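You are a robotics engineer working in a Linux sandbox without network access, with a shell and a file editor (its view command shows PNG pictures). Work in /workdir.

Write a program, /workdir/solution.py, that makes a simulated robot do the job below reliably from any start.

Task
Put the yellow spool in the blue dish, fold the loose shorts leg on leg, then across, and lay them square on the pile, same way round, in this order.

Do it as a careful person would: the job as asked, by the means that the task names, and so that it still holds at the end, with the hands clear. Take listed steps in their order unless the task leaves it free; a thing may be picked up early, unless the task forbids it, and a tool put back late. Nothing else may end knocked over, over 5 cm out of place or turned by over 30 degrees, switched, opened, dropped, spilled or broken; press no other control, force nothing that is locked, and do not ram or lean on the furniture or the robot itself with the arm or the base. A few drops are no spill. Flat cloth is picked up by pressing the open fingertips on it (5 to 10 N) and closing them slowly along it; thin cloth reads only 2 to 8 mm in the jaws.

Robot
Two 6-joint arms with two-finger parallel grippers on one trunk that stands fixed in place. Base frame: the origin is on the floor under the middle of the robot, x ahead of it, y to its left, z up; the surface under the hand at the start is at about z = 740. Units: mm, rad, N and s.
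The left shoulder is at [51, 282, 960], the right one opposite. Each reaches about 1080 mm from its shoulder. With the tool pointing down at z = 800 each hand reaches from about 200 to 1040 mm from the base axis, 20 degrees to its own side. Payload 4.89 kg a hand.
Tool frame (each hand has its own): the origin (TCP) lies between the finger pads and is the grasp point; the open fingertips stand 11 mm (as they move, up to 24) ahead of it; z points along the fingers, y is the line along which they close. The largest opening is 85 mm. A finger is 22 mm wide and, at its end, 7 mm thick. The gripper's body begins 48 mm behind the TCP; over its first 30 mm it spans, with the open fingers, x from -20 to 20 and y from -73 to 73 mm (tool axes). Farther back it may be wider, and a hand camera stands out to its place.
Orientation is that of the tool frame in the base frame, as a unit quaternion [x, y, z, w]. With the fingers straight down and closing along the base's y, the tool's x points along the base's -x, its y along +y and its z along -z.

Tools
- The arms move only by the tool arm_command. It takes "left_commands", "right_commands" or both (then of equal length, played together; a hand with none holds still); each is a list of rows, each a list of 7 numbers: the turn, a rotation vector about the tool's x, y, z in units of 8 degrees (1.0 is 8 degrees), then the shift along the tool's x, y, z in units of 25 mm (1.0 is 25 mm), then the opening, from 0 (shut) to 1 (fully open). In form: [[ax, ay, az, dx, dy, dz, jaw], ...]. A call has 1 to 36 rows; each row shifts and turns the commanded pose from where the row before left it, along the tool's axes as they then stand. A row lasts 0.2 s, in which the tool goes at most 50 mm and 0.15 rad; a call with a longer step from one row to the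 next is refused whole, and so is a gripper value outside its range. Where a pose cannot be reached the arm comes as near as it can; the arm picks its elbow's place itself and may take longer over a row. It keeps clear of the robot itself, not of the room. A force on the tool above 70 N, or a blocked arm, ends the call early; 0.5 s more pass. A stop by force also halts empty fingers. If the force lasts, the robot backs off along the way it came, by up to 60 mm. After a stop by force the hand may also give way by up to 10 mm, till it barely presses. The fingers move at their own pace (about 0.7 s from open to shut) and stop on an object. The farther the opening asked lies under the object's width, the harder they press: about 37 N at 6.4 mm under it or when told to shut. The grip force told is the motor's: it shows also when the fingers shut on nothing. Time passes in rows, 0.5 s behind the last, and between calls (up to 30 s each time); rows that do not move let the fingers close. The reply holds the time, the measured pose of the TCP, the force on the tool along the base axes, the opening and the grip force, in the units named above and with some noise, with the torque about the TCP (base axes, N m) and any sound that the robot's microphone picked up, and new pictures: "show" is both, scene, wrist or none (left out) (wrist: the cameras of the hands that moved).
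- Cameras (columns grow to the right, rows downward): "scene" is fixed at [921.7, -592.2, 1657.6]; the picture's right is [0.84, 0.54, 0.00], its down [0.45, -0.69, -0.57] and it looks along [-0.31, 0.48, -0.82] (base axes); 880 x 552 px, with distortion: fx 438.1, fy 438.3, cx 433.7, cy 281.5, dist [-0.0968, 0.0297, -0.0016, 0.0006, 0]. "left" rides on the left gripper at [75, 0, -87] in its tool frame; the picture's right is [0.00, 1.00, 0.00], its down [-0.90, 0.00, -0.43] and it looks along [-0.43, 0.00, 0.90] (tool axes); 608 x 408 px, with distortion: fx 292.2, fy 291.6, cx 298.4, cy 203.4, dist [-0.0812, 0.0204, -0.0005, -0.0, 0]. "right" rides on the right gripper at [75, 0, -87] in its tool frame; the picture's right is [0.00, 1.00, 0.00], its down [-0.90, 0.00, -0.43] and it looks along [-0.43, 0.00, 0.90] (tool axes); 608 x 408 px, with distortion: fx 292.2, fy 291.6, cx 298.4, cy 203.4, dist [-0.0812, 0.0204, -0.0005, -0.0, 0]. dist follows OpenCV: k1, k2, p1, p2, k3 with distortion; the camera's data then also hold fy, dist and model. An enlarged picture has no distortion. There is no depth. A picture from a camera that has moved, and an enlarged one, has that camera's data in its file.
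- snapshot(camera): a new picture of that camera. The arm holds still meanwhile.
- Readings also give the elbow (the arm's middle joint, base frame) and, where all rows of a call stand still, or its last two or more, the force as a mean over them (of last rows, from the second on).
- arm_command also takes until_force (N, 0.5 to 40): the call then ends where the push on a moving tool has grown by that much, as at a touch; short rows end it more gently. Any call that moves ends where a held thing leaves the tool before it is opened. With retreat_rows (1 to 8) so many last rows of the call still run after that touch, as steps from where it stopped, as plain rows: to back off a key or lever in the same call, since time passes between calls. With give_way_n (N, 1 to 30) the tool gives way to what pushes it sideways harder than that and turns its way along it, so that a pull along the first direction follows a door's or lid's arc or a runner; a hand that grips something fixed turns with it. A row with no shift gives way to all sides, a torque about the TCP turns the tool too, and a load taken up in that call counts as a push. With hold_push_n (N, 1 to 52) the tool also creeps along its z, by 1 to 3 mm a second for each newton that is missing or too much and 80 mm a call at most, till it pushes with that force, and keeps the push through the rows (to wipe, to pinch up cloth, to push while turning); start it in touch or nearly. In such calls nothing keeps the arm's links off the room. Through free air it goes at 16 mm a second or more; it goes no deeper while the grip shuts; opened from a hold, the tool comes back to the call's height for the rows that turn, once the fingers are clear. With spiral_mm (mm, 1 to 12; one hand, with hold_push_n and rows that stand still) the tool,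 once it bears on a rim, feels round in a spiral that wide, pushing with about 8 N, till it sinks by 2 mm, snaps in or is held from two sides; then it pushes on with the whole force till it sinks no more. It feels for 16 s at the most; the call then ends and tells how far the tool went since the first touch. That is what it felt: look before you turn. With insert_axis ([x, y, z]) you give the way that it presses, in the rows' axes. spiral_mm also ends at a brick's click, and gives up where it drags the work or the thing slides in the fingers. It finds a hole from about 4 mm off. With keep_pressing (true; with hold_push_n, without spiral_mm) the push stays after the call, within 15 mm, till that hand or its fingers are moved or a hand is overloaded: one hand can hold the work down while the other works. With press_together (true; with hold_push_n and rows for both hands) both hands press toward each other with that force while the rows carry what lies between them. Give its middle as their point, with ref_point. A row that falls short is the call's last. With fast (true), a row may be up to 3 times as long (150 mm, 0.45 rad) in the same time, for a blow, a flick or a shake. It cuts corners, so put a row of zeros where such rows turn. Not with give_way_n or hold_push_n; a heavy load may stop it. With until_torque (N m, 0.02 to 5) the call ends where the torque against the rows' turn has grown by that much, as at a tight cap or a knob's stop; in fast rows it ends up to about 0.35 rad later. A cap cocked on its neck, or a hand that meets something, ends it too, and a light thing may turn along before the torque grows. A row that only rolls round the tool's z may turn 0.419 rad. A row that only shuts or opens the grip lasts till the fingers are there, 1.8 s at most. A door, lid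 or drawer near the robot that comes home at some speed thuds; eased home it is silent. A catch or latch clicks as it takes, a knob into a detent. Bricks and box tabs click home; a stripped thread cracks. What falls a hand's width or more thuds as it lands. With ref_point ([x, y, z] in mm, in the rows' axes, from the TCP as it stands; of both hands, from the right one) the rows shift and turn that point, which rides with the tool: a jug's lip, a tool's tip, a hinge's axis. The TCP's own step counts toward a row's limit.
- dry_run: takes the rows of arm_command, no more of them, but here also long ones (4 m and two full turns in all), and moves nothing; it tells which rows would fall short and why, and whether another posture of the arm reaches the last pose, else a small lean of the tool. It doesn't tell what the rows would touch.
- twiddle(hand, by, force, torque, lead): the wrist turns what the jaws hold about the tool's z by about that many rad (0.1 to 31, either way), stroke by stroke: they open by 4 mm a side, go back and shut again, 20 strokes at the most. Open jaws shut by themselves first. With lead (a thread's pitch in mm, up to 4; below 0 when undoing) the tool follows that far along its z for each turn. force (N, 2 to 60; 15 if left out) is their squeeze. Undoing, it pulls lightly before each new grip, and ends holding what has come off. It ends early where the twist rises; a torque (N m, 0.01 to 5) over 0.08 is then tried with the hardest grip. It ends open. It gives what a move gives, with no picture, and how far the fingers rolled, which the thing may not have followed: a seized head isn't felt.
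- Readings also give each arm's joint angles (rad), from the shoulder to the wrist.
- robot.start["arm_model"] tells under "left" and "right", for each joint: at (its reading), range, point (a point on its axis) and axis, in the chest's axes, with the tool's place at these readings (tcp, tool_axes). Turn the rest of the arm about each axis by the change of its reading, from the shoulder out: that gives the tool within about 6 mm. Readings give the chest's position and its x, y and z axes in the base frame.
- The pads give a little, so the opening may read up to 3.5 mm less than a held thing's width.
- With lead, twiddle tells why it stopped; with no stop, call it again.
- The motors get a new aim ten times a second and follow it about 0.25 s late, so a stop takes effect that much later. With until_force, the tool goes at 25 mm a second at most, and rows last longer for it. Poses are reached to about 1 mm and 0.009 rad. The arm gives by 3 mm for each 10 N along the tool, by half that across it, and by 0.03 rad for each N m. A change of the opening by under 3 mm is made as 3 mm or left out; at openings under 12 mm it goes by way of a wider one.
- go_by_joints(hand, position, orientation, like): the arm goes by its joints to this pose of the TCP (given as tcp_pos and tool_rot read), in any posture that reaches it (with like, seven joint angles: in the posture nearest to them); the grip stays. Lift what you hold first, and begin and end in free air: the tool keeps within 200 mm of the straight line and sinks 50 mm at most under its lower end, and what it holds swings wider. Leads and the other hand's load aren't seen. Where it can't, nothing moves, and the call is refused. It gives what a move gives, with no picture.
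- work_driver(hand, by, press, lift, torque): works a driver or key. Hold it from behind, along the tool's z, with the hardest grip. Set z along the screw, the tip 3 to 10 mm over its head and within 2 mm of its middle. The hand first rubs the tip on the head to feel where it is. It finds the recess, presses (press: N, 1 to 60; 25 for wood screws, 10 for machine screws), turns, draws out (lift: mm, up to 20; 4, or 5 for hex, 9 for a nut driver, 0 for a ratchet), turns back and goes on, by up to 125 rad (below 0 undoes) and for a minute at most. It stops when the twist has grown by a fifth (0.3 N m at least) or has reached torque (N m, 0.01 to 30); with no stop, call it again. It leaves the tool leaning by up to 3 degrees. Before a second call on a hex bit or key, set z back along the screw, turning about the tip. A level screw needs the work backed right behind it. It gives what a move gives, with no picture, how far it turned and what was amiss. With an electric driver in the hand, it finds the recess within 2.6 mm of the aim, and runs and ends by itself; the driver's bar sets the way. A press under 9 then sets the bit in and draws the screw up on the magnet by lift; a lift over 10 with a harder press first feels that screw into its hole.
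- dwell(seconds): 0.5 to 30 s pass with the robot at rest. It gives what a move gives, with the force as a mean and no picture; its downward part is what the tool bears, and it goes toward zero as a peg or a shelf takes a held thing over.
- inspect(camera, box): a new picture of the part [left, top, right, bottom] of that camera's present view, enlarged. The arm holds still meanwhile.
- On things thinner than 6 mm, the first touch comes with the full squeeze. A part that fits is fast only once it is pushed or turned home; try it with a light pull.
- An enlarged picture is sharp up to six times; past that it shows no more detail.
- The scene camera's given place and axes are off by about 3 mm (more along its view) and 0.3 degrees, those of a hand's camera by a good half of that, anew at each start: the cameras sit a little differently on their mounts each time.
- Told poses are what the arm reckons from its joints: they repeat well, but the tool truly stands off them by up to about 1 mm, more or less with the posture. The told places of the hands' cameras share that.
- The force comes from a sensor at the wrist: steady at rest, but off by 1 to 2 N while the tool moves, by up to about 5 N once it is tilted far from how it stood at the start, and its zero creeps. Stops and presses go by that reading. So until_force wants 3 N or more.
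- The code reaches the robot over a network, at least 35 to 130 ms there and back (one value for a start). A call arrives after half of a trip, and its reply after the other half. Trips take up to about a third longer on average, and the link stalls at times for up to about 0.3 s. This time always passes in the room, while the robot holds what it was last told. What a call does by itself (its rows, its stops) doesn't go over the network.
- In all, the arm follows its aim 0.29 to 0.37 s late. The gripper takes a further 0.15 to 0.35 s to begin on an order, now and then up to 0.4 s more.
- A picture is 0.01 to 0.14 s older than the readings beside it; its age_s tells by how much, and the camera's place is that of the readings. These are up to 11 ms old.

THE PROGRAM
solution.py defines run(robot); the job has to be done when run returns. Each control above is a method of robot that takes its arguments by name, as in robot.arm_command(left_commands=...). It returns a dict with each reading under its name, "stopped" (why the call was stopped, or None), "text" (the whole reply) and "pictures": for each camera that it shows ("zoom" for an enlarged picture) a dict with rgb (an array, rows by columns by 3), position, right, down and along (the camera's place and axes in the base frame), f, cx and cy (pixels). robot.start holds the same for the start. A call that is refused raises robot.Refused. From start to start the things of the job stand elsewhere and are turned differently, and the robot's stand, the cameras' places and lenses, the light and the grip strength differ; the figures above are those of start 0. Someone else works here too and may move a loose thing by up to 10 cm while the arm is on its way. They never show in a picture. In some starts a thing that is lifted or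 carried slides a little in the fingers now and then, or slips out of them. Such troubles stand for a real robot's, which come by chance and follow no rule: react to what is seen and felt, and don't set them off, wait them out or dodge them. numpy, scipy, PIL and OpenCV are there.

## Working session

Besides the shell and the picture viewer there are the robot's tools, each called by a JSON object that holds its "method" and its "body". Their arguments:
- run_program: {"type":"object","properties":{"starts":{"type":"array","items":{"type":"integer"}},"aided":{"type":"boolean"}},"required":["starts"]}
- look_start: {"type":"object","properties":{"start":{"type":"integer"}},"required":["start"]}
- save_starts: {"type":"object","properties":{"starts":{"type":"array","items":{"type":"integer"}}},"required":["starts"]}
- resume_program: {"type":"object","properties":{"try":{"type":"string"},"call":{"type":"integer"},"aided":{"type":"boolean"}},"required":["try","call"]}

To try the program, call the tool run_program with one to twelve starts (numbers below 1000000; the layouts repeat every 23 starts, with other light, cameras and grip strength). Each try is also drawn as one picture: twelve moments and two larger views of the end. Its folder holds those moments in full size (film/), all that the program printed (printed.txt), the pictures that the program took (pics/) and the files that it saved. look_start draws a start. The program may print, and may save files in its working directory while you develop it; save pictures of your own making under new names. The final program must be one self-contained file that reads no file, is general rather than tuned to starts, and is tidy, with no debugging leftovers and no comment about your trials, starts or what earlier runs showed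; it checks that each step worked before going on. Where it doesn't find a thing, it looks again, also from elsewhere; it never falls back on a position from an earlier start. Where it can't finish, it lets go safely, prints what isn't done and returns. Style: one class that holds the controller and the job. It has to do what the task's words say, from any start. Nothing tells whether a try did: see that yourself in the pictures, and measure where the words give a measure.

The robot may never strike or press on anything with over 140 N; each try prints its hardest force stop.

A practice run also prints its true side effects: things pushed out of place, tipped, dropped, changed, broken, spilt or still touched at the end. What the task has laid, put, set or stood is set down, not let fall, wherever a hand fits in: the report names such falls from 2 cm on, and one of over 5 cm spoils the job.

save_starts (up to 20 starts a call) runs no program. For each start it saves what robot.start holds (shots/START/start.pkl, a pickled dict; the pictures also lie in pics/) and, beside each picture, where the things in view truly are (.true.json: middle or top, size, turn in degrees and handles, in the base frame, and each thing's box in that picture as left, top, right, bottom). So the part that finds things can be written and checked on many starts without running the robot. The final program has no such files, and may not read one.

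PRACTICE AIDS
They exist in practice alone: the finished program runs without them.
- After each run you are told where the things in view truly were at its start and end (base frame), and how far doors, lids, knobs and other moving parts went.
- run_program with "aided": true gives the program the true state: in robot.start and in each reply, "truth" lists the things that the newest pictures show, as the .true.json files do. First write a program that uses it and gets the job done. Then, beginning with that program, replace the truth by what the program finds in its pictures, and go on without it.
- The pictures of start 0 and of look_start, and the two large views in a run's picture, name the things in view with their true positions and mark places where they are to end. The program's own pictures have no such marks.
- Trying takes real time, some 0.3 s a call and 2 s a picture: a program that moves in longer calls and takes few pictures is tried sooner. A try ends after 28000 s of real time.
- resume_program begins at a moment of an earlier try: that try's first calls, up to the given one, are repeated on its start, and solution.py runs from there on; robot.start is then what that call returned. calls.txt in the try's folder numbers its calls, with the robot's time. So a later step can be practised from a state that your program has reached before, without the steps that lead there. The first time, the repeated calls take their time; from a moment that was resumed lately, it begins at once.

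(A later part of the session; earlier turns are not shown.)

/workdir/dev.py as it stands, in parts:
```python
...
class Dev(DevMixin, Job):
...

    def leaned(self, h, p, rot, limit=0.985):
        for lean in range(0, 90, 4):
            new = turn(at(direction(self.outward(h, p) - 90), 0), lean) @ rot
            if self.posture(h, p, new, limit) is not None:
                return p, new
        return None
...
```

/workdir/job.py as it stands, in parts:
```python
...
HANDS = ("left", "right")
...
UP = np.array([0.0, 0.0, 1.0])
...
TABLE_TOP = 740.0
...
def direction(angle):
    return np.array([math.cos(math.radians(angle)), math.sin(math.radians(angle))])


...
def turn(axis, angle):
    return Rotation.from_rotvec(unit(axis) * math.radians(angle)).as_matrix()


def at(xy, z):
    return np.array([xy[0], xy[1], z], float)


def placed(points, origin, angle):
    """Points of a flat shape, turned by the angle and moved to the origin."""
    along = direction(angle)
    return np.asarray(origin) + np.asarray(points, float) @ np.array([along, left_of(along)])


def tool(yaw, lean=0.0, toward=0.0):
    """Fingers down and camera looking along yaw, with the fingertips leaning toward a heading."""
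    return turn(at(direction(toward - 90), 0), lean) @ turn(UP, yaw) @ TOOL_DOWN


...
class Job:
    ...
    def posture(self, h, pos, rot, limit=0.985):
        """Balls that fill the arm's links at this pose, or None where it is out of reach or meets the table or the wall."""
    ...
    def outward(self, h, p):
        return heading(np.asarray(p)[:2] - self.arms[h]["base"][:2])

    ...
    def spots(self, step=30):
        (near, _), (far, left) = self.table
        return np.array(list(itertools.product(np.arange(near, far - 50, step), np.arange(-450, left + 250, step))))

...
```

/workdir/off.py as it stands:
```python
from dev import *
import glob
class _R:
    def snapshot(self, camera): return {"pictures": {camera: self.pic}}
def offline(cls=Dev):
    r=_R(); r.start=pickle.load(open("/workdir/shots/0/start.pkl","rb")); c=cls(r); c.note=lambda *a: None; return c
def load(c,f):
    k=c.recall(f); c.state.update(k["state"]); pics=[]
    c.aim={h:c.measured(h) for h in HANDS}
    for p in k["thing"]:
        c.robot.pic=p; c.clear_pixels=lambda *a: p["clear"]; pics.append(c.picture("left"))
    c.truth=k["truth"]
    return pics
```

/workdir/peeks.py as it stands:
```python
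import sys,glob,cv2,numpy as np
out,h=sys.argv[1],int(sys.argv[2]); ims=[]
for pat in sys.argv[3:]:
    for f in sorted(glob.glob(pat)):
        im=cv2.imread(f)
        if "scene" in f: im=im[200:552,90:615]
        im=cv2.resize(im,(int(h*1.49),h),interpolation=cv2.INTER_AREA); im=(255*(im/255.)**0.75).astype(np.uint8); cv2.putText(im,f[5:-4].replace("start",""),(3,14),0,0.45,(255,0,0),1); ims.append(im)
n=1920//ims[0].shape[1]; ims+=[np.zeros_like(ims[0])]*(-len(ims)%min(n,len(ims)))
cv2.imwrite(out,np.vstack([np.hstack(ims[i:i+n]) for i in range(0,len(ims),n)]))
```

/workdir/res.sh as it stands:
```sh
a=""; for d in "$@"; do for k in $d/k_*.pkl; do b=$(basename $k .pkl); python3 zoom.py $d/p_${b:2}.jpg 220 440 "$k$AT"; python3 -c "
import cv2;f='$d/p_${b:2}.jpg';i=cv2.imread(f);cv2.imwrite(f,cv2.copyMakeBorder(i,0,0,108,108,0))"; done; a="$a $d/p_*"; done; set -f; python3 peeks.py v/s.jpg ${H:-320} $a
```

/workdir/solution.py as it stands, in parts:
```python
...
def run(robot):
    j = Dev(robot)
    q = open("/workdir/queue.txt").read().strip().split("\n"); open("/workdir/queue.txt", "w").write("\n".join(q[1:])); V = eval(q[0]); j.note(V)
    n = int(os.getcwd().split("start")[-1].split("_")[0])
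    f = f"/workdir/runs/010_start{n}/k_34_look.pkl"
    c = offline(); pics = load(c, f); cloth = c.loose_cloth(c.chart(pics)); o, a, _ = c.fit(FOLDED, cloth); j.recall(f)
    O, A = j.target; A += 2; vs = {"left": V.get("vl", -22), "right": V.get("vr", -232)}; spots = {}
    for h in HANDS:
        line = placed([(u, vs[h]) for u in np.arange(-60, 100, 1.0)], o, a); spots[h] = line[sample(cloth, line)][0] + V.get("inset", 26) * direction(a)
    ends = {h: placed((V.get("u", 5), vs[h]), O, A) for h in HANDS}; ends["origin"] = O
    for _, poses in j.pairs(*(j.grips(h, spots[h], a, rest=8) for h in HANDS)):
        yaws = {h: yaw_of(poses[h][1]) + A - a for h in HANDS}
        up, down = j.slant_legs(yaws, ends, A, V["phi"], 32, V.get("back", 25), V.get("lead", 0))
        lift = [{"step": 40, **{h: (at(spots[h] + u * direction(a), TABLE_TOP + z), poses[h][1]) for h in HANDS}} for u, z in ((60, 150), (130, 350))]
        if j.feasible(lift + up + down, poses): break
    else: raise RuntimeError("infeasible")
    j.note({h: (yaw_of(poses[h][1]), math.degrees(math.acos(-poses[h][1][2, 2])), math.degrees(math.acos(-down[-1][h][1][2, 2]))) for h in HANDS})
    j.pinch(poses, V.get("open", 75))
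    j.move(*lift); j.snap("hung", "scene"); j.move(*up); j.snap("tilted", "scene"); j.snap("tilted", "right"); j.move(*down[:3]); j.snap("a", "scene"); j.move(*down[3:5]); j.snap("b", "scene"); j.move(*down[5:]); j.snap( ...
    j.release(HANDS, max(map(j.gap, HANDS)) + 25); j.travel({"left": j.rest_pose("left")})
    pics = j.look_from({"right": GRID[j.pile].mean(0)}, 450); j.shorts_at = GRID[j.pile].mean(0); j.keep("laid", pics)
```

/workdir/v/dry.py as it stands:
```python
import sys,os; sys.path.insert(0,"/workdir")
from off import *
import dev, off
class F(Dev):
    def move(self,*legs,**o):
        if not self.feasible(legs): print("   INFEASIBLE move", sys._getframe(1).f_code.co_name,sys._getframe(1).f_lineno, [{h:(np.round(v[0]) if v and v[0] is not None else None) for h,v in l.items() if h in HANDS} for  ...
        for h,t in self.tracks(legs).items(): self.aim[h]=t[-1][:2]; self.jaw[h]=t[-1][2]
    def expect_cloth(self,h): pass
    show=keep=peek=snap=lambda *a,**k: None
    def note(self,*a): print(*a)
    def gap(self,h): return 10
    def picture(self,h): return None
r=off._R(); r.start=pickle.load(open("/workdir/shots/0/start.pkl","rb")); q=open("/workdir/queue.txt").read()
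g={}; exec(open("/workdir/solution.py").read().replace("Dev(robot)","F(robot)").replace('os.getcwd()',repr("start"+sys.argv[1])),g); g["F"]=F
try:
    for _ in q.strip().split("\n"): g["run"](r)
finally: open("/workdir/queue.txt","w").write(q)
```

```bash
cd /workdir && for d in runs/01[3-5]_*; do echo "== $d"; sed -n 9,40p $d/solution.py; cut -c1-200 $d/log.txt; done | head -150
```

```text
== runs/013_start1
    c = offline(); pics = load(c, f); cloth = c.loose_cloth(c.chart(pics)); o, a, _ = c.fit(FOLDED, cloth); j.recall(f)
    h = "right"; spot = placed(V["spot"], o, a); back = direction(a + V["back"]); L = V["len"]
    _, (p, rot), _ = j.grips(h, spot, a + V["close"], rest=8)[0]
    j.travel({"left": j.eye("left", V.get("eye", (430, 430, 1030)), (600, 0, 880))})
    j.pinch({h: (p, rot)}, V["open"]); j.snap("pinched")
    j.move({h: (at(spot + 0.2 * L * back, TABLE_TOP + 0.55 * L),), "step": 30}, {h: (at(spot + 0.55 * L * back, TABLE_TOP + L + 50),), "step": 30},
           {h: (at(spot + (L + 30) * back, TABLE_TOP + L + 35),), "step": 30}); j.snap("hung"); j.snap("hung", h)
    yaw = yaw_of(rot); lean = V.get("lean", 32)
    j.move({h: (at(spot + (L / 2 + 15) * back, TABLE_TOP + L / 2 + 15), tool(yaw, 0.6 * lean, heading(back))), "step": 30}); j.snap("mid")
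    j.move({h: (at(spot + 25 * back, TABLE_TOP + 50), tool(yaw, lean, heading(back))), "step": 30}, {h: (at(spot, TABLE_TOP + 35),), "step": 30}); j.snap("low")
    j.release([h], j.gap(h) + 20)
    j.look_fit(FOLDED, height=480)
[    3  197.7] {'spot': (14, -165), 'back': 12, 'close': 0, 'open': 75, 'len': 270}
[    7  202.0]  cmd 16  L[458, 361, 942] g85.1 F[-1.8, -3.7, 3.4] miss 2  
[   10  205.5]  cmd 11  R[531, -38, 844] g75.1 F[0.2, -0.7, 0.5] miss 1  
[   15  206.8]  cmd 3  R[531, -38, 773] g75.1 F[-0.2, 0.3, 0.8] miss 1  
[   45  211.1]  cmd 8 {'hold_push_n': 7.0} R[532, -38, 775] g7.8 F[1.0, -1.5, 9.0] miss 3  
[   53  212.2]  cmd 2  R[531, -39, 801] g6.3 F[0.7, -0.1, -0.9] miss 5  
[   81  216.3]  cmd 17  R[802, 21, 1039] g5.9 F[0.1, -0.1, -2.6] miss 22  
[  101  218.7]  cmd 7  R[676, -6, 890] g5.9 F[-0.6, 0.0, -0.3] miss 1  
[  127  220.9]  cmd 7  R[530, -37, 776] g5.9 F[1.0, 1.6, 1.2] miss 1  
[  143  223.9]  cmd 5  R[510, -42, 853] g25.9 F[-0.8, 1.3, -0.5] miss 1  
[  147  227.8]  cmd 16  L[739, 190, 1118] g85.1 F[-0.6, -0.8, -1.2] R[658, -190, 1121] g85.1 F[0.2, 0.3, 0.3] miss 3  
[  150  227.8] kept 6 look
[  150  227.8] truth look [[700.0, -102.0, 742.0], [736.0, -86.0, 743.0], [779.0, -49.0, 745.0], [764.0, -59.0, 757.0]] [789.0, 112.0, 771.0] 0.26 794.0
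[  150  227.8] fit (array([528.7, 125.7]), -1.4272985884206038, np.float64(46.59558432685355)) area 61172
[  150  227.8] truth fit [[700.0, -102.0, 742.0], [736.0, -86.0, 743.0], [779.0, -49.0, 745.0], [764.0, -59.0, 757.0]] [789.0, 112.0, 771.0] 0.26 794.0
== runs/014_start1
    c = offline(); pics = load(c, f); cloth = c.loose_cloth(c.chart(pics)); o, a, _ = c.fit(FOLDED, cloth); j.recall(f)
    h = "right"; spot = placed(V["spot"], o, a); back = direction(a + V["back"]); L = V["len"]
    _, (p, rot), _ = j.grips(h, spot, a + V["close"], rest=8)[0]
    j.travel({"left": j.eye("left", V.get("eye", (430, 430, 1030)), (600, 0, 880))})
    j.pinch({h: (p, rot)}, V["open"]); j.snap("pinched")
    j.move({h: (at(spot + 0.2 * L * back, TABLE_TOP + 0.55 * L),), "step": 30}, {h: (at(spot + 0.55 * L * back, TABLE_TOP + L + 50),), "step": 30},
           {h: (at(spot + (L + 30) * back, TABLE_TOP + L + 35),), "step": 30}); j.snap("hung"); j.snap("hung", h)
    yaw = yaw_of(rot); lean = V.get("lean", 32)
    j.move({h: (at(spot + (L / 2 + 15) * back, TABLE_TOP + L / 2 + 15), tool(yaw, 0.6 * lean, heading(back))), "step": 30}); j.snap("mid")
    j.move({h: (at(spot + 25 * back, TABLE_TOP + 50), tool(yaw, lean, heading(back))), "step": 30}, {h: (at(spot, TABLE_TOP + 35),), "step": 30}); j.snap("low")
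    j.release([h], j.gap(h) + 20)
    j.look_fit(FOLDED, height=480)
[    3  197.7] {'spot': (112, -240), 'back': 90, 'close': 90, 'open': 85, 'len': 250, 'eye': (330, 330, 1030)}
[    8  202.6]  cmd 19  L[380, 286, 950] g85.1 F[-0.7, -3.0, 2.2] miss 16  
[   10  204.7]  cmd 7  R[628, -113, 844] g85.1 F[-0.4, -0.2, 0.0] miss 1  
[   15  205.9]  cmd 3  R[629, -113, 774] g85.1 F[-0.2, 0.0, 0.7] miss 1  
[   91  213.4]  cmd 8 {'hold_push_n': 7.0} R[630, -112, 772] g6.7 F[1.7, 0.1, 8.1] miss 2  
[  103  214.5]  cmd 2  R[629, -114, 799] g6.3 F[-0.3, 0.3, -1.0] miss 4  
[  141  218.6]  cmd 16  R[627, 168, 1021] g6.3 F[0.5, -0.7, -2.7] miss 4  
[  175  220.9]  cmd 7  R[627, 27, 876] g6.3 F[-0.4, 0.1, -0.1] miss 4  
[  199  222.8]  cmd 6  R[627, -113, 772] g6.3 F[-0.5, 1.3, 0.9] miss 3  
[  214  225.0]  cmd 5  R[627, -134, 851] g26.3 F[-0.2, 0.3, 0.1] miss 3  
[  221  229.7]  cmd 16  L[738, 187, 1120] g85.1 F[-0.5, -1.0, -0.9] R[658, -190, 1117] g85.1 F[1.0, 0.4, -1.0] miss 4  
[  223  229.7] kept 6 look
[  223  229.7] truth look [[470.0, 98.0, 753.0], [699.0, -129.0, 741.0], [792.0, -46.0, 752.0], [644.0, 33.0, 797.0]] [745.0, 133.0, 764.0] 0.29 806.0
[  223  229.7] fit (array([ 561.5, -169.4]), 118.99529038114773, np.float64(38.80871384364005)) area 70056
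[  223  229.7] truth fit [[470.0, 98.0, 753.0], [699.0, -129.0, 741.0], [792.0, -46.0, 752.0], [644.0, 33.0, 797.0]] [745.0, 133.0, 764.0] 0.29 806.0
== runs/015_start1
    c = offline(); pics = load(c, f); cloth = c.loose_cloth(c.chart(pics)); o, a, _ = c.fit(FOLDED, cloth); j.recall(f)
    h = "right"; spot = placed(V["spot"], o, a); back = direction(a + V["back"]); L = V["len"]
    _, (p, rot), _ = j.grips(h, spot, a + V["close"], rest=8)[0]
    j.travel({"left": j.eye("left", V.get("eye", (430, 430, 1030)), (600, 0, 880))})
    j.pinch({h: (p, rot)}, V["open"]); j.snap("pinched")
    j.move({h: (at(spot + 0.2 * L * back, TABLE_TOP + 0.55 * L),), "step": 30}, {h: (at(spot + 0.55 * L * back, TABLE_TOP + L + 50),), "step": 30},
           {h: (at(spot + (L + 30) * back, TABLE_TOP + L + 35),), "step": 30}); j.snap("hung"); j.snap("hung", h)
    yaw = yaw_of(rot); lean = V.get("lean", 32)
    j.move({h: (at(spot + (L / 2 + 15) * back, TABLE_TOP + L / 2 + 15), tool(yaw, 0.6 * lean, heading(back))), "step": 30}); j.snap("mid")
    j.move({h: (at(spot + 25 * back, TABLE_TOP + 50), tool(yaw, lean, heading(back))), "step": 30}, {h: (at(spot, TABLE_TOP + 35),), "step": 30}); j.snap("low")
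    j.release([h], j.gap(h) + 20)
    j.look_fit(FOLDED, height=480)
[    3  197.7] {'spot': (14, -222), 'back': 42, 'close': 0, 'open': 75, 'len': 330}
[    7  202.1]  cmd 16  L[458, 361, 943] g85.1 F[-1.7, -4.0, 3.7] miss 2  
[   10  205.6]  cmd 11  R[530, -95, 843] g75.1 F[0.1, -0.6, 0.5] miss 1  
[   19  207.8]  cmd 3  R[531, -95, 773] g75.1 F[0.3, -0.1, 0.4] miss 2  
[   65  213.0]  cmd 8 {'hold_push_n': 7.0} R[531, -94, 775] g8.9 F[-1.2, 1.2, 10.2] miss 1  
[   77  214.1]  cmd 2  R[531, -95, 800] g7.8 F[0.2, 0.7, -1.0] miss 5  
[  110  218.1]  cmd 19  R[724, 80, 1107] g7.8 F[-0.2, -0.3, -2.8] miss 99  
```

```bash
cd /workdir && python3 - <<'E'
s=open("dev.py").read()
s=s[:s.index("    def leaned(")]+'''    def leaned(self, h, tip, rot, least=0, limit=0.992):
        for lean in range(least, 90, 4):
            new = turn(at(direction(self.outward(h, tip) - 90), 0), lean) @ rot
            if self.posture(h, tip - 20 * new[:, 2], new, limit) is not None:
                return tip - 20 * new[:, 2], new
        return None
    def slant_legs(self, rots, ends, A, phi, top, back=25, lead=0.0, extra=0):
        e = direction(A + phi); first = placed((262, 0), ends["origin"], A) @ e
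        def pose(c, lift=0.0):
            leg = {"step": 30}
            for h in HANDS:
                hang = max(c - ends[h] @ e, 0.0); free = min(1.0, hang / 120)
                tip = at(ends[h] + e * hang * (1 - lead * min(1, (first - c) / 120)), TABLE_TOP + top + 17 * (1 - free) + hang + lift)
                rot = turn(at(direction(A - 90), 0), back * (1 - free)) @ turn(UP, phi * free) @ turn(at(direction(A), 0), -phi * free) @ rots[h]
                leg[h] = self.leaned(h, tip, rot, int(extra * (1 - free)) if h == "left" else 0)
            return leg
        last = min(ends[h] @ e for h in HANDS)
        return [pose(first, 45), {"rows": 3}], [pose(c) for c in np.linspace(first, last, 7)]
'''
open("dev.py","w").write(s)
s=open("solution.py").read()
a=s.index("    for _, poses in j.pairs"); b=s.index("        lift = [")
s=s[:a]+'''    def pose(h, lean, flip):
        rot = tool(a - 90 + flip, lean, a - 90); return at(spots[h], TABLE_TOP + 14 + 11 * abs(math.sin(math.radians(lean)))) - 20 * rot[:, 2], rot
    for fl, fr in ((0, 180), (0, 0)):
        poses = {"left": pose("left", V.get("ll", 32), fl), "right": pose("right", V.get("rl", -20), fr)}
        up, down = j.slant_legs({h: turn(UP, A - a) @ poses[h][1] for h in HANDS}, ends, A, V["phi"], 32, V.get("back", 20), V.get("lead", 0), V.get("extra", 0))
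'''+s[b:]
s=s.replace("(at(spots[h] + u * direction(a), TABLE_TOP + z), poses[h][1])","(poses[h][0] + at(u * direction(a), z - 35), poses[h][1])")
open("solution.py","w").write(s)
E
python3 v/dry.py 0
```

```text
{'phi': 30}
{'left': (-89.18702022841079, 31.99999999999999, 37.16448404570468), 'right': (-89.18702022841079, 20.00000000000001, 27.990890717782857)}
```

{"method": "resume_program", "body": {"try": "010_start0", "call": 107, "aided": true}}

```text
start 0: the program ran to its end; ended at 236 s after 19 calls; force stops 0; side effects: none; picture: runs/021_start0/film.png
truly, at the start (base frame, mm): yellow spool middle [540.0, -40.0, 758.0], turned -140.0 degrees; fold dish top [848.0, -370.0, 744.0], turned -90.0 degrees; loose pinstripe shorts middle [645.0, 306.0, 776.0], its own corners (two of the hem, then the upper outer ends) [[594.0, 303.0, 741.0], [634.0, 191.0, 741.0], [743.0, 212.0, 744.0], [721.0, 361.0, 742.0]], the middle of its top edge [686.0, 239.0, 741.0], 17% lying open
truly, at the end (base frame, mm): yellow spool middle [850.0, -367.0, 762.0], turned 90.0 degrees; fold dish top [848.0, -370.0, 744.0], turned -90.0 degrees; loose pinstripe shorts middle [547.0, -591.0, 783.0], its own corners (two of the hem, then the upper outer ends) [[640.0, -735.0, 799.0], [604.0, -729.0, 775.0], [677.0, -607.0, 815.0], [704.0, -594.0, 782.0]], the middle of its top edge [674.0, -450.0, 792.0], 30% lying open; folded pinstripe shorts middle [587.0, -610.0, 764.0], turned -84.0 degrees; folded pinstripe shorts middle [571.0, -621.0, 748.0], turned -86.0 degrees
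```

```bash
cd /workdir; d=$(ls -d runs/* | tail -1); cat $d/log.txt | cut -c1-300; AT=@587,-610,780 H=320 bash res.sh $d
```

```text
[    2  196.4] {'phi': 30}
[    3  196.4] {'left': (-89.18702022841079, 31.99999999999999, 37.16448404570468), 'right': (-89.18702022841079, 20.00000000000001, 27.990890717782857)}
[    6  200.8]  cmd 12  L[540, 118, 845] g74.9 F[0.5, -0.3, -0.2] R[544, -111, 847] g75.1 F[1.1, -0.8, 1.2] miss 3  
[    9  202.1]  cmd 3  L[540, 118, 776] g74.9 F[1.1, -0.7, 0.7] R[544, -110, 777] g75.1 F[0.6, -0.5, 0.5] miss 3  
[   54  210.1]  cmd 8 {'hold_push_n': 7.0} L[540, 112, 770] g10.4 F[2.5, 0.7, 9.3] R[545, -107, 773] g8.3 F[0.9, 1.5, 7.5] miss 8  
[   65  211.2]  cmd 2  L[540, 112, 796] g9.9 F[0.5, -1.5, -1.2] R[545, -107, 800] g7.5 F[1.3, -0.4, -0.4] miss 4  
[   86  213.8]  cmd 9  L[672, 116, 1088] g9.9 F[-0.1, -1.1, -2.3] R[674, -110, 1087] g7.5 F[0.6, -0.4, -1.5] miss 5  
[  117  218.4]  cmd 19  L[633, -350, 1055] g8.8 F[2.1, -1.6, -1.0] R[747, -509, 1170] g7.5 F[-1.0, 0.7, -2.2] miss 6  
[  138  220.9]  cmd 8  L[540, -414, 897] g8.8 F[2.6, -1.5, -0.5] R[654, -574, 1013] g7.5 F[-0.6, 1.3, -0.9] miss 5  
[  157  223.0]  cmd 6  L[451, -482, 806] g8.8 F[3.6, -1.3, -0.7] R[561, -639, 902] g7.3 F[-0.9, 0.8, -0.7] miss 5  
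[  175  225.0]  cmd 6  L[444, -487, 802] g8.8 F[2.4, -0.4, 2.3] R[464, -713, 805] g7.5 F[2.2, 1.6, 3.4] miss 4  
[  196  227.9]  cmd 5  L[431, -467, 877] g33.5 F[0.3, -1.2, -0.9] R[453, -727, 884] g33.5 F[0.1, -0.8, 0.9] miss 5  
[  200  233.0]  cmd 22  L[431, 518, 1139] g33.5 F[-1.0, -0.9, -1.0] miss 3  
[  202  236.0]  cmd 11  R[636, -598, 1088] g85.3 F[0.0, 0.1, 0.3] miss 4  
[  203  236.0] kept 7 laid
```

View /workdir/v/s.jpg

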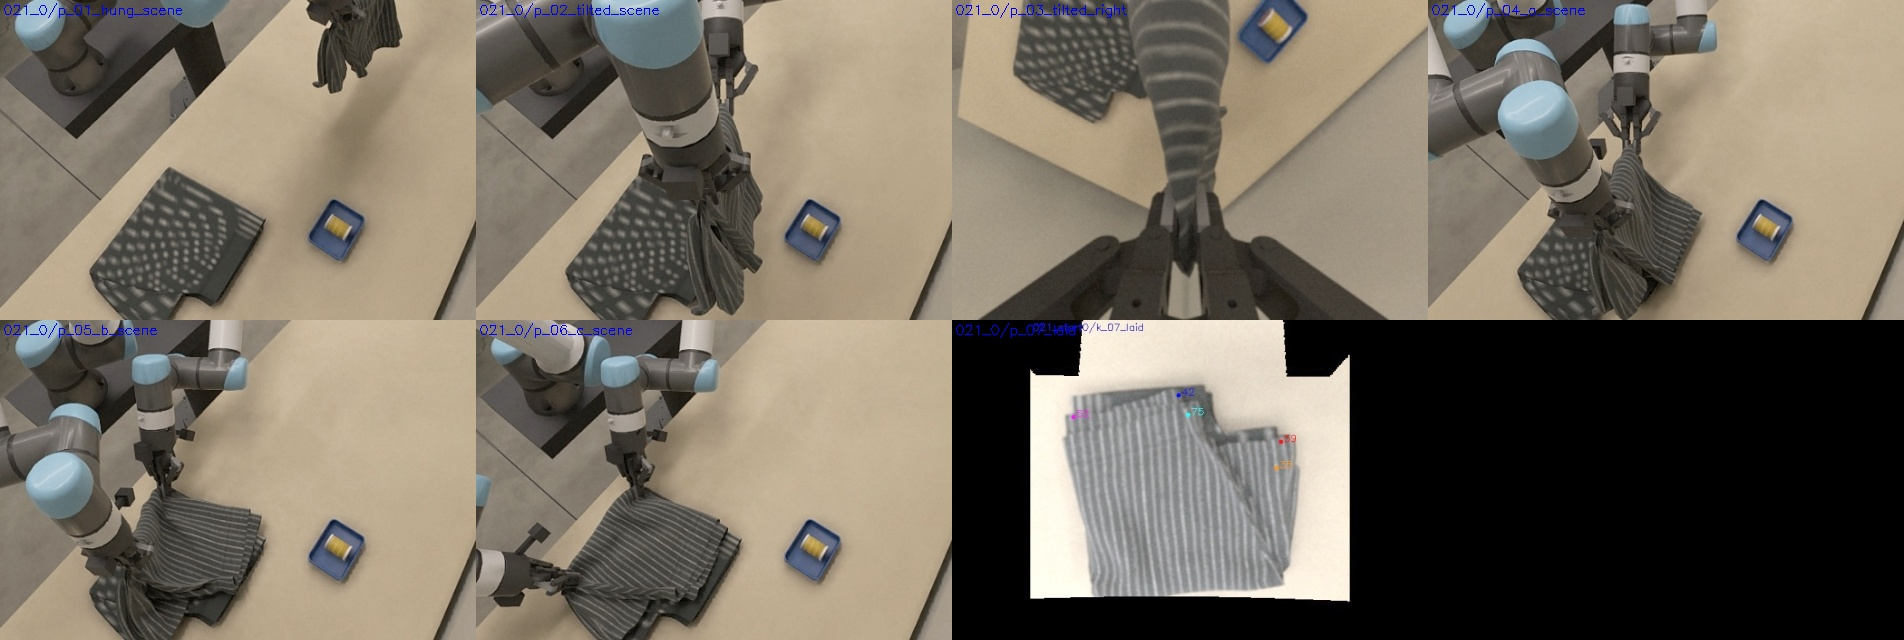

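```bash
cd /workdir && printf "dict(phi=48,u=30)\n" > queue.txt; python3 v/dry.py 0
```

```text
{'phi': 48, 'u': 30}Traceback (most recent call last):
  File "/workdir/v/dry.py", line 16, in <module>
    for _ in q.strip().split("\n"): g["run"](r)
                                    ~~~~~~~~^^^
  File "<string>", line 21, in run
RuntimeError: infeasible
```

{"method": "resume_program", "body": {"try": "010_start0", "call": 107, "aided": true}}

```text
start 0: the program crashed; ended at 196 s after 0 calls; force stops 0; side effects: none; picture: runs/022_start0/film.png
truly, at the start (base frame, mm): yellow spool middle [540.0, -40.0, 758.0], turned -140.0 degrees; fold dish top [848.0, -370.0, 744.0], turned -90.0 degrees; loose pinstripe shorts middle [645.0, 306.0, 776.0], its own corners (two of the hem, then the upper outer ends) [[594.0, 303.0, 741.0], [634.0, 191.0, 741.0], [743.0, 212.0, 744.0], [721.0, 361.0, 742.0]], the middle of its top edge [686.0, 239.0, 741.0], 17% lying open
truly, at the end (base frame, mm): yellow spool middle [850.0, -367.0, 762.0], turned 90.0 degrees; fold dish top [848.0, -370.0, 744.0], turned -90.0 degrees; loose pinstripe shorts middle [637.0, 5.0, 751.0], its own corners (two of the hem, then the upper outer ends) [[706.0, -155.0, 746.0], [662.0, -127.0, 746.0], [784.0, -32.0, 779.0], [800.0, -15.0, 750.0]], the middle of its top edge [784.0, 132.0, 761.0], 30% lying open; blue dish middle [848.0, -370.0, 751.0], turned -90.0 degrees
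Traceback (most recent call last):
  File "solution.py", line 21, in run
    else: raise RuntimeError("infeasible")
          ^^^^^^^^^^^^^^^^^^^^^^^^^^^^^^^^
RuntimeError: infeasible
```

```bash
cd /workdir; d=$(ls -d runs/* | tail -1); cat $d/log.txt | cut -c1-300; AT=@587,-610,780 H=320 bash res.sh $d
```

```text
[    2  196.4] {'phi': 48, 'u': 30}Traceback (most recent call last):
  File "/workdir/zoom.py", line 5, in <module>
    f,*ctr=f.split("@"); pics=load(c,glob.glob(f)[0]); mid=np.array([float(x) for x in ctr[0].split(",")]) if ctr else np.r_[c.shorts_at,746]
                                     ~~~~~~~~~~~~^^^
IndexError: list index out of range
[ WARN:0@0.007] global loadsave.cpp:275 findDecoder imread_('runs/022_start0/p_*.jpg'): can't open/read file: check file path/integrity
Traceback (most recent call last):
  File "<string>", line 2, in <module>
    import cv2;f='runs/022_start0/p_*.jpg';i=cv2.imread(f);cv2.imwrite(f,cv2.copyMakeBorder(i,0,0,108,108,0))
                                                           ~~~~~~~~~~~^^^^^^^^^^^^^^^^^^^^^^^^^^^^^^^^^^^^^^^
cv2.error: OpenCV(4.12.0) /io/opencv/modules/imgcodecs/src/loadsave.cpp:1146: error: (-215:Assertion failed) !_img.empty() in function 'imwrite'

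Traceback (most recent call last):
  File "/workdir/peeks.py", line 8, in <module>
    n=1920//ims[0].shape[1]; ims+=[np.zeros_like(ims[0])]*(-len(ims)%min(n,len(ims)))
            ~~~^^^
IndexError: list index out of range
```

View /workdir/v/s.jpg

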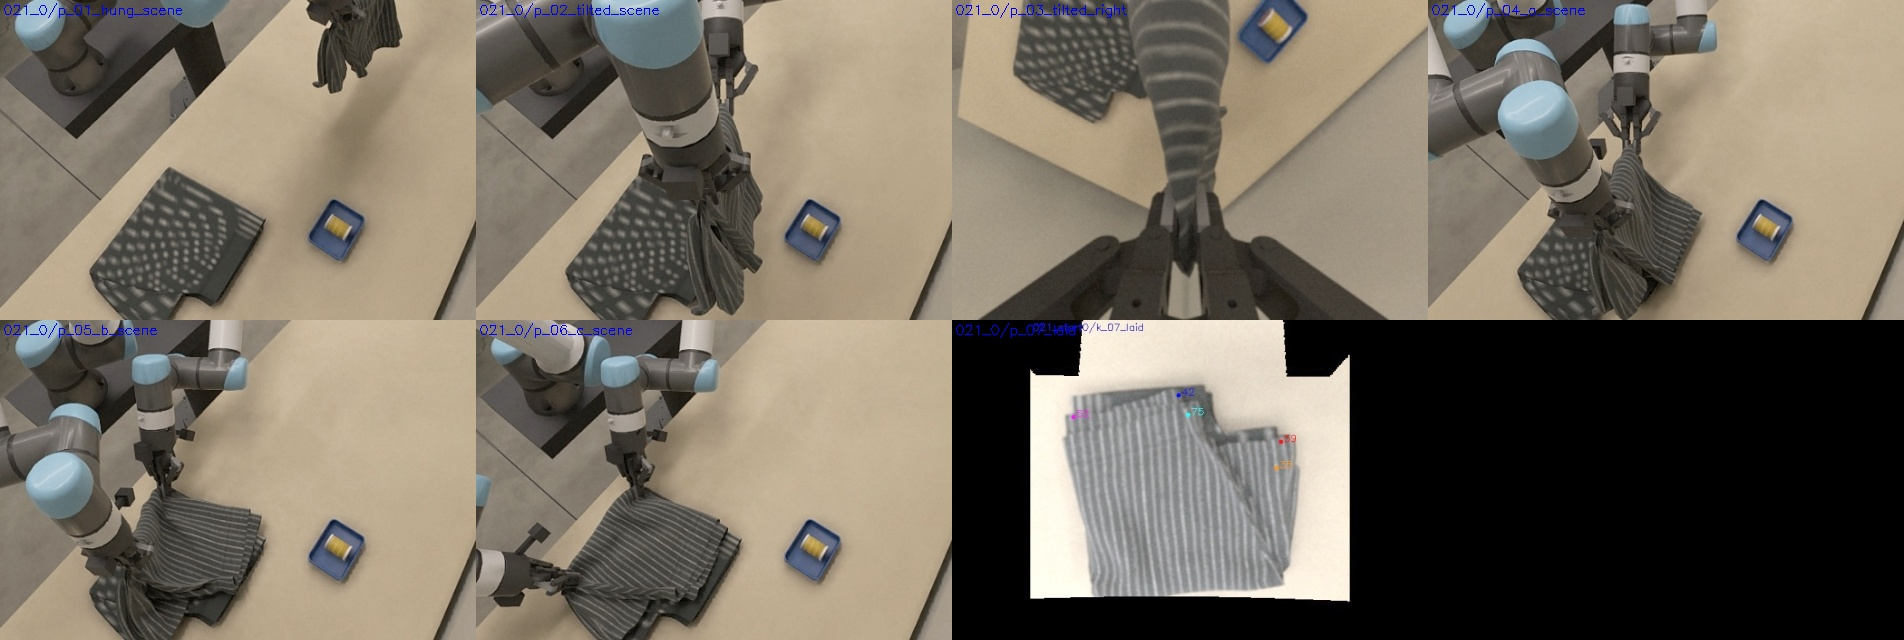

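```bash
cd /workdir && sed -i 's/turn(at(direction(A), 0), -phi \* free)/turn(at(direction(A), 0), -min(phi, 28 if h == "left" else 15) * free)/' dev.py; printf "dict(phi=48,u=30)\n" > queue.txt; python3 v/dry.py 0
```

```text
{'phi': 48, 'u': 30}
{'left': (-89.18702022841079, 31.99999999999999, 37.16448404570468), 'right': (-89.18702022841079, 20.00000000000001, 27.990890717782857)}
```

{"method": "resume_program", "body": {"try": "010_start0", "call": 107, "aided": true}}

```text
start 0: the program ran to its end; ended at 234 s after 19 calls; force stops 0; side effects: none; picture: runs/023_start0/film.png
truly, at the start (base frame, mm): yellow spool middle [540.0, -40.0, 758.0], turned -140.0 degrees; fold dish top [848.0, -370.0, 744.0], turned -90.0 degrees; loose pinstripe shorts middle [645.0, 306.0, 776.0], its own corners (two of the hem, then the upper outer ends) [[594.0, 303.0, 741.0], [634.0, 191.0, 741.0], [743.0, 212.0, 744.0], [721.0, 361.0, 742.0]], the middle of its top edge [686.0, 239.0, 741.0], 17% lying open
truly, at the end (base frame, mm): yellow spool middle [850.0, -367.0, 762.0], turned 90.0 degrees; fold dish top [848.0, -370.0, 744.0], turned -90.0 degrees; loose pinstripe shorts middle [567.0, -577.0, 787.0], its own corners (two of the hem, then the upper outer ends) [[675.0, -701.0, 785.0], [617.0, -671.0, 775.0], [696.0, -590.0, 811.0], [723.0, -567.0, 783.0]], the middle of its top edge [677.0, -428.0, 784.0], 27% lying open; folded pinstripe shorts middle [587.0, -610.0, 764.0], turned -84.0 degrees; folded pinstripe shorts middle [571.0, -621.0, 748.0], turned -86.0 degrees
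```

```bash
cd /workdir; d=$(ls -d runs/* | tail -1); cat $d/log.txt | cut -c1-300; AT=@587,-610,780 H=320 bash res.sh $d
```

```text
[    3  196.4] {'phi': 48, 'u': 30}
[    3  196.4] {'left': (-89.18702022841079, 31.99999999999999, 37.16448404570468), 'right': (-89.18702022841079, 20.00000000000001, 27.990890717782857)}
[    7  200.9]  cmd 12  L[540, 118, 845] g74.9 F[0.8, -0.1, -0.6] R[544, -110, 847] g74.1 F[0.8, -0.5, 0.7] miss 3  
[   11  202.2]  cmd 3  L[540, 118, 775] g74.9 F[0.6, -1.3, -0.3] R[545, -110, 778] g74.1 F[-0.2, -0.4, 0.9] miss 3  
[   54  207.8]  cmd 8 {'hold_push_n': 7.0} L[541, 113, 771] g8.3 F[2.1, -0.4, 9.1] R[544, -106, 774] g8.1 F[-2.6, 0.8, 12.8] miss 6  
[   65  209.0]  cmd 2  L[539, 112, 797] g8.1 F[1.4, -0.7, -0.9] R[545, -107, 799] g6.5 F[-0.2, -0.4, -0.1] miss 5  
[   84  211.5]  cmd 9  L[671, 117, 1087] g8.1 F[0.5, -1.6, -2.5] R[676, -108, 1086] g6.5 F[0.1, 0.9, -0.8] miss 6  
[  123  216.3]  cmd 20  L[564, -349, 996] g7.5 F[3.5, -1.9, 2.1] R[696, -441, 1160] g6.0 F[-2.6, 1.5, -5.3] miss 5  
[  143  218.8]  cmd 8  L[502, -433, 852] g7.5 F[3.4, -2.1, 1.4] R[630, -529, 1007] g6.0 F[-1.3, 0.9, -3.0] miss 6  
[  162  221.0]  cmd 7  L[468, -484, 805] g7.5 F[3.6, 3.2, 7.1] R[564, -618, 902] g6.0 F[-0.2, 0.6, 1.0] miss 4  
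[  182  223.0]  cmd 6  L[468, -485, 805] g7.5 F[3.2, 0.4, 5.5] R[491, -710, 808] g6.5 F[1.1, 4.9, 3.7] miss 4  
[  207  226.2]  cmd 5  L[454, -464, 877] g32.5 F[1.7, -0.8, -0.5] R[479, -725, 886] g32.5 F[0.4, -0.1, 0.0] miss 7  
[  211  231.4]  cmd 22  L[431, 519, 1136] g32.5 F[-0.5, 0.2, -0.9] miss 5  
[  214  234.3]  cmd 11  R[638, -596, 1090] g85.3 F[-0.7, 0.0, -0.2] miss 2  
[  215  234.3] kept 7 laid
```

View /workdir/v/s.jpg

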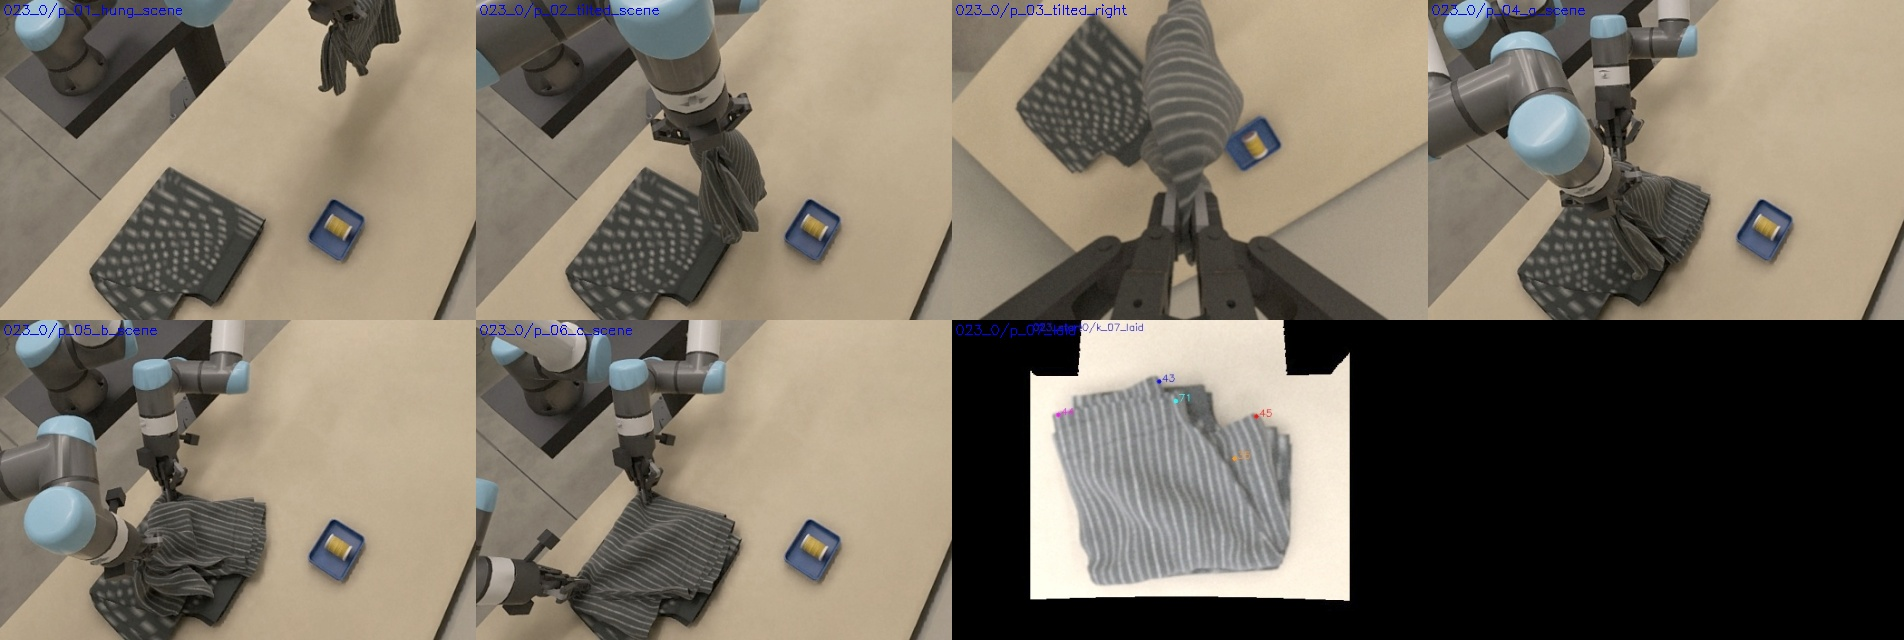

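```bash
cd /workdir && cat crop.py; grep -v " cmd\|kept" runs/010_start10/log.txt | cut -c1-260 | tail -60; python3 crop.py v/s.jpg tail,fit 320 runs/010_start10
```

```text
import sys, glob, cv2, numpy as np
# rows of top views, one row per run, cropped to the work zone
out, pat, w = sys.argv[1], sys.argv[2], int(sys.argv[3]); rows = []
for d in sys.argv[4:]:
    ims = []
    for f in sorted(glob.glob(d + "/m_*.png")):
        if not any(p in f.split("/")[-1] for p in pat.split(",")): continue
        im = cv2.imread(f); im = im[:, :600]; im = cv2.copyMakeBorder(im, 0, max(0, 420 - im.shape[0]), 0, 0, cv2.BORDER_CONSTANT)[:420]
        im = cv2.resize(im, (w, int(w * 0.7)), interpolation=cv2.INTER_AREA)
        cv2.putText(im, d.split("start")[-1] + " " + f.split("/")[-1][2:-4], (3, 14), 0, 0.45, (0, 255, 255), 1); ims.append(im)
    n = 1920 // w
    for i in range(0, len(ims), n): rows.append(np.hstack(ims[i:i + n]))
W = max(r.shape[1] for r in rows)
cv2.imwrite(out, np.vstack([cv2.copyMakeBorder(r, 0, 0, 0, W - r.shape[1], cv2.BORDER_CONSTANT) for r in rows]))
[    8    2.6] truth survey [[492.0, -2.0, 741.0], [533.0, -113.0, 741.0], [642.0, -91.0, 744.0], [618.0, 58.0, 742.0]] [585.0, -64.0, 741.0] 0.17 867.0
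[    8    2.6] [[254.0, -1152.0], [1004.0, 446.0]] False
[   17    5.2] truth survey [[492.0, -2.0, 741.0], [533.0, -113.0, 741.0], [642.0, -91.0, 744.0], [618.0, 58.0, 742.0]] [585.0, -64.0, 741.0] 0.17 867.0
[   17    5.2] [[254.0, -1152.0], [1004.0, 446.0]] False
[   24    8.3] truth survey [[492.0, -2.0, 741.0], [533.0, -113.0, 741.0], [642.0, -91.0, 744.0], [618.0, 58.0, 742.0]] [585.0, -64.0, 741.0] 0.17 867.0
[   24    8.3] [[246.0, -1152.0], [1004.0, 446.0]] True
[   45   18.6] spool (array([ 591.4, -186. ]), 158.08776891199471) dish (array([ 747.7, -572.5]), 90.03291565179825)
[   71   28.3] over dish 1211 732 0
[   87   35.7] spool (array([ 745.8, -572.6]), 179.9175490757648) dish (array([ 747.9, -572.6]), 89.8730697631836)
[   93   38.3] truth pile [[492.0, -2.0, 741.0], [533.0, -113.0, 741.0], [642.0, -91.0, 744.0], [618.0, 58.0, 742.0]] [585.0, -64.0, 741.0] 0.17 867.0
[  104   42.0] truth look [[492.0, -2.0, 741.0], [533.0, -113.0, 741.0], [642.0, -91.0, 744.0], [618.0, 58.0, 742.0]] [585.0, -64.0, 741.0] 0.17 867.0
[  104   42.0] fit (array([ 680.1, -286.1]), 102.75652523559125, np.float64(279.4642537822092)) area 40312
[  104   42.0] truth fit [[492.0, -2.0, 741.0], [533.0, -113.0, 741.0], [642.0, -91.0, 744.0], [618.0, 58.0, 742.0]] [585.0, -64.0, 741.0] 0.17 867.0
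[  104   42.0] edges []
[  281   53.2] trail left [486. 450.] 90.0 0.0
[  502   60.7] truth tail [[503.0, 154.0, 741.0], [467.0, 351.0, 791.0], [422.0, 411.0, 741.0], [504.0, 116.0, 769.0]] [392.0, 264.0, 749.0] 0.26 938.0
[  709   70.7] trail right [ 546. -390.] -90.0 0.0
[  819   78.1] truth tail [[508.0, -390.0, 1013.0], [672.0, -12.0, 747.0], [487.0, -370.0, 753.0], [529.0, -391.0, 1053.0]] [510.0, -387.0, 933.0] 0.27 1080.0
[  996   94.8] lay [371.   0.] 0 span 590
[ 1083  106.5] truth look [[379.0, -258.0, 741.0], [395.0, 308.0, 756.0], [574.0, -64.0, 747.0], [368.0, -313.0, 746.0]] [455.0, -198.0, 741.0] 0.4 789.0
[ 1084  106.5] fit (array([ 238.5, -199.5]), 38.60288903359615, np.float64(238.3195507984372)) area 97192
[ 1084  106.5] truth fit [[379.0, -258.0, 741.0], [395.0, 308.0, 756.0], [574.0, -64.0, 747.0], [368.0, -313.0, 746.0]] [455.0, -198.0, 741.0] 0.4 789.0
[ 1085  106.5] edges []
[ 1192  120.5] trail left [486. 450.] 90.0 0.0
[ 1306  128.5] truth tail [[406.0, -48.0, 741.0], [503.0, 464.0, 904.0], [559.0, 134.0, 742.0], [411.0, -119.0, 748.0]] [456.0, 9.0, 742.0] 0.36 930.0
[ 1520  144.4] trail right [ 546. -390.] -90.0 0.0
[ 1591  152.0] truth tail [[547.0, -382.0, 1017.0], [566.0, 53.0, 753.0], [526.0, -371.0, 742.0], [532.0, -388.0, 1069.0]] [546.0, -388.0, 916.0] 0.33 1081.0
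[ 1792  174.1] lay [371.   0.] 0 span 590
[ 1883  185.6] truth look [[413.0, -283.0, 742.0], [384.0, 291.0, 756.0], [618.0, -95.0, 744.0], [368.0, -316.0, 746.0]] [495.0, -223.0, 742.0] 0.39 787.0
[ 1883  185.6] fit (array([557.8, 163.5]), -120.13008642190154, np.float64(318.9847342220542)) area 92796
[ 1883  185.6] truth fit [[413.0, -283.0, 742.0], [384.0, 291.0, 756.0], [618.0, -95.0, 744.0], [368.0, -316.0, 746.0]] [495.0, -223.0, 742.0] 0.39 787.0
[ 1884  185.6] edges []
[ 1980  203.1] trail left [486. 450.] 90.0 0.0
[ 2029  211.0] truth tail [[424.0, -105.0, 742.0], [481.0, 451.0, 921.0], [566.0, 107.0, 742.0], [381.0, -131.0, 748.0]] [460.0, -14.0, 742.0] 0.35 941.0
[ 2112  225.6] trail right [ 546. -390.] -90.0 0.0
[ 2154  232.5] truth tail [[562.0, -405.0, 1021.0], [587.0, 44.0, 743.0], [514.0, -385.0, 746.0], [539.0, -388.0, 1064.0]] [545.0, -395.0, 920.0] 0.33 1082.0
[ 2266  253.9] lay [371.   0.] 0 span 590
[ 2320  266.7] truth look [[439.0, -274.0, 742.0], [388.0, 311.0, 755.0], [625.0, -73.0, 744.0], [379.0, -307.0, 745.0]] [511.0, -203.0, 741.0] 0.41 785.0
[ 2320  266.7] fit (array([ 346.9, -218.2]), 56.27007727960303, np.float64(226.0953633538672)) area 98688
[ 2320  266.7] truth fit [[439.0, -274.0, 742.0], [388.0, 311.0, 755.0], [625.0, -73.0, 744.0], [379.0, -307.0, 745.0]] [511.0, -203.0, 741.0] 0.41 785.0
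[ 2321  266.7] edges []
[ 2383  284.7] trail left [486. 450.] 90.0 0.0
[ 2429  292.6] truth tail [[443.0, -91.0, 742.0], [490.0, 451.0, 932.0], [610.0, 110.0, 745.0], [380.0, -122.0, 741.0]] [490.0, -8.0, 741.0] 0.36 932.0
[ 2485  302.0] trail right [ 546. -390.] -90.0 0.0
[ 2527  308.7] truth tail [[495.0, -255.0, 742.0], [562.0, 62.0, 754.0], [544.0, -325.0, 745.0], [524.0, -389.0, 1053.0]] [564.0, -392.0, 900.0] 0.33 1079.0
[ 2618  323.7] lay [371.   0.] 0 span 590
[ 2670  334.4] truth look [[787.0, -140.0, 755.0], [377.0, 312.0, 762.0], [610.0, -60.0, 741.0], [359.0, -315.0, 744.0]] [495.0, -203.0, 741.0] 0.58 773.0
[ 2671  334.4] fit (array([756.4, -28.6]), -179.1325766393595, np.float64(149.57877730317497)) area 139652
[ 2671  334.4] truth fit [[787.0, -140.0, 755.0], [377.0, 312.0, 762.0], [610.0, -60.0, 741.0], [359.0, -315.0, 744.0]] [495.0, -203.0, 741.0] 0.58 773.0
[ 2672  334.4] edges [('seam', np.float64(1.07), [[353.0, -318.0], [788.0, -143.0]], (469, 0.03, np.float64(0.87), 16, 136, 82))]
[ 2690  342.7] ERROR stopped in row 5 (left hand): the force on the tool passed its limit at 70 N (the readings are from after the stop); the commanded pose is now the measured one
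```

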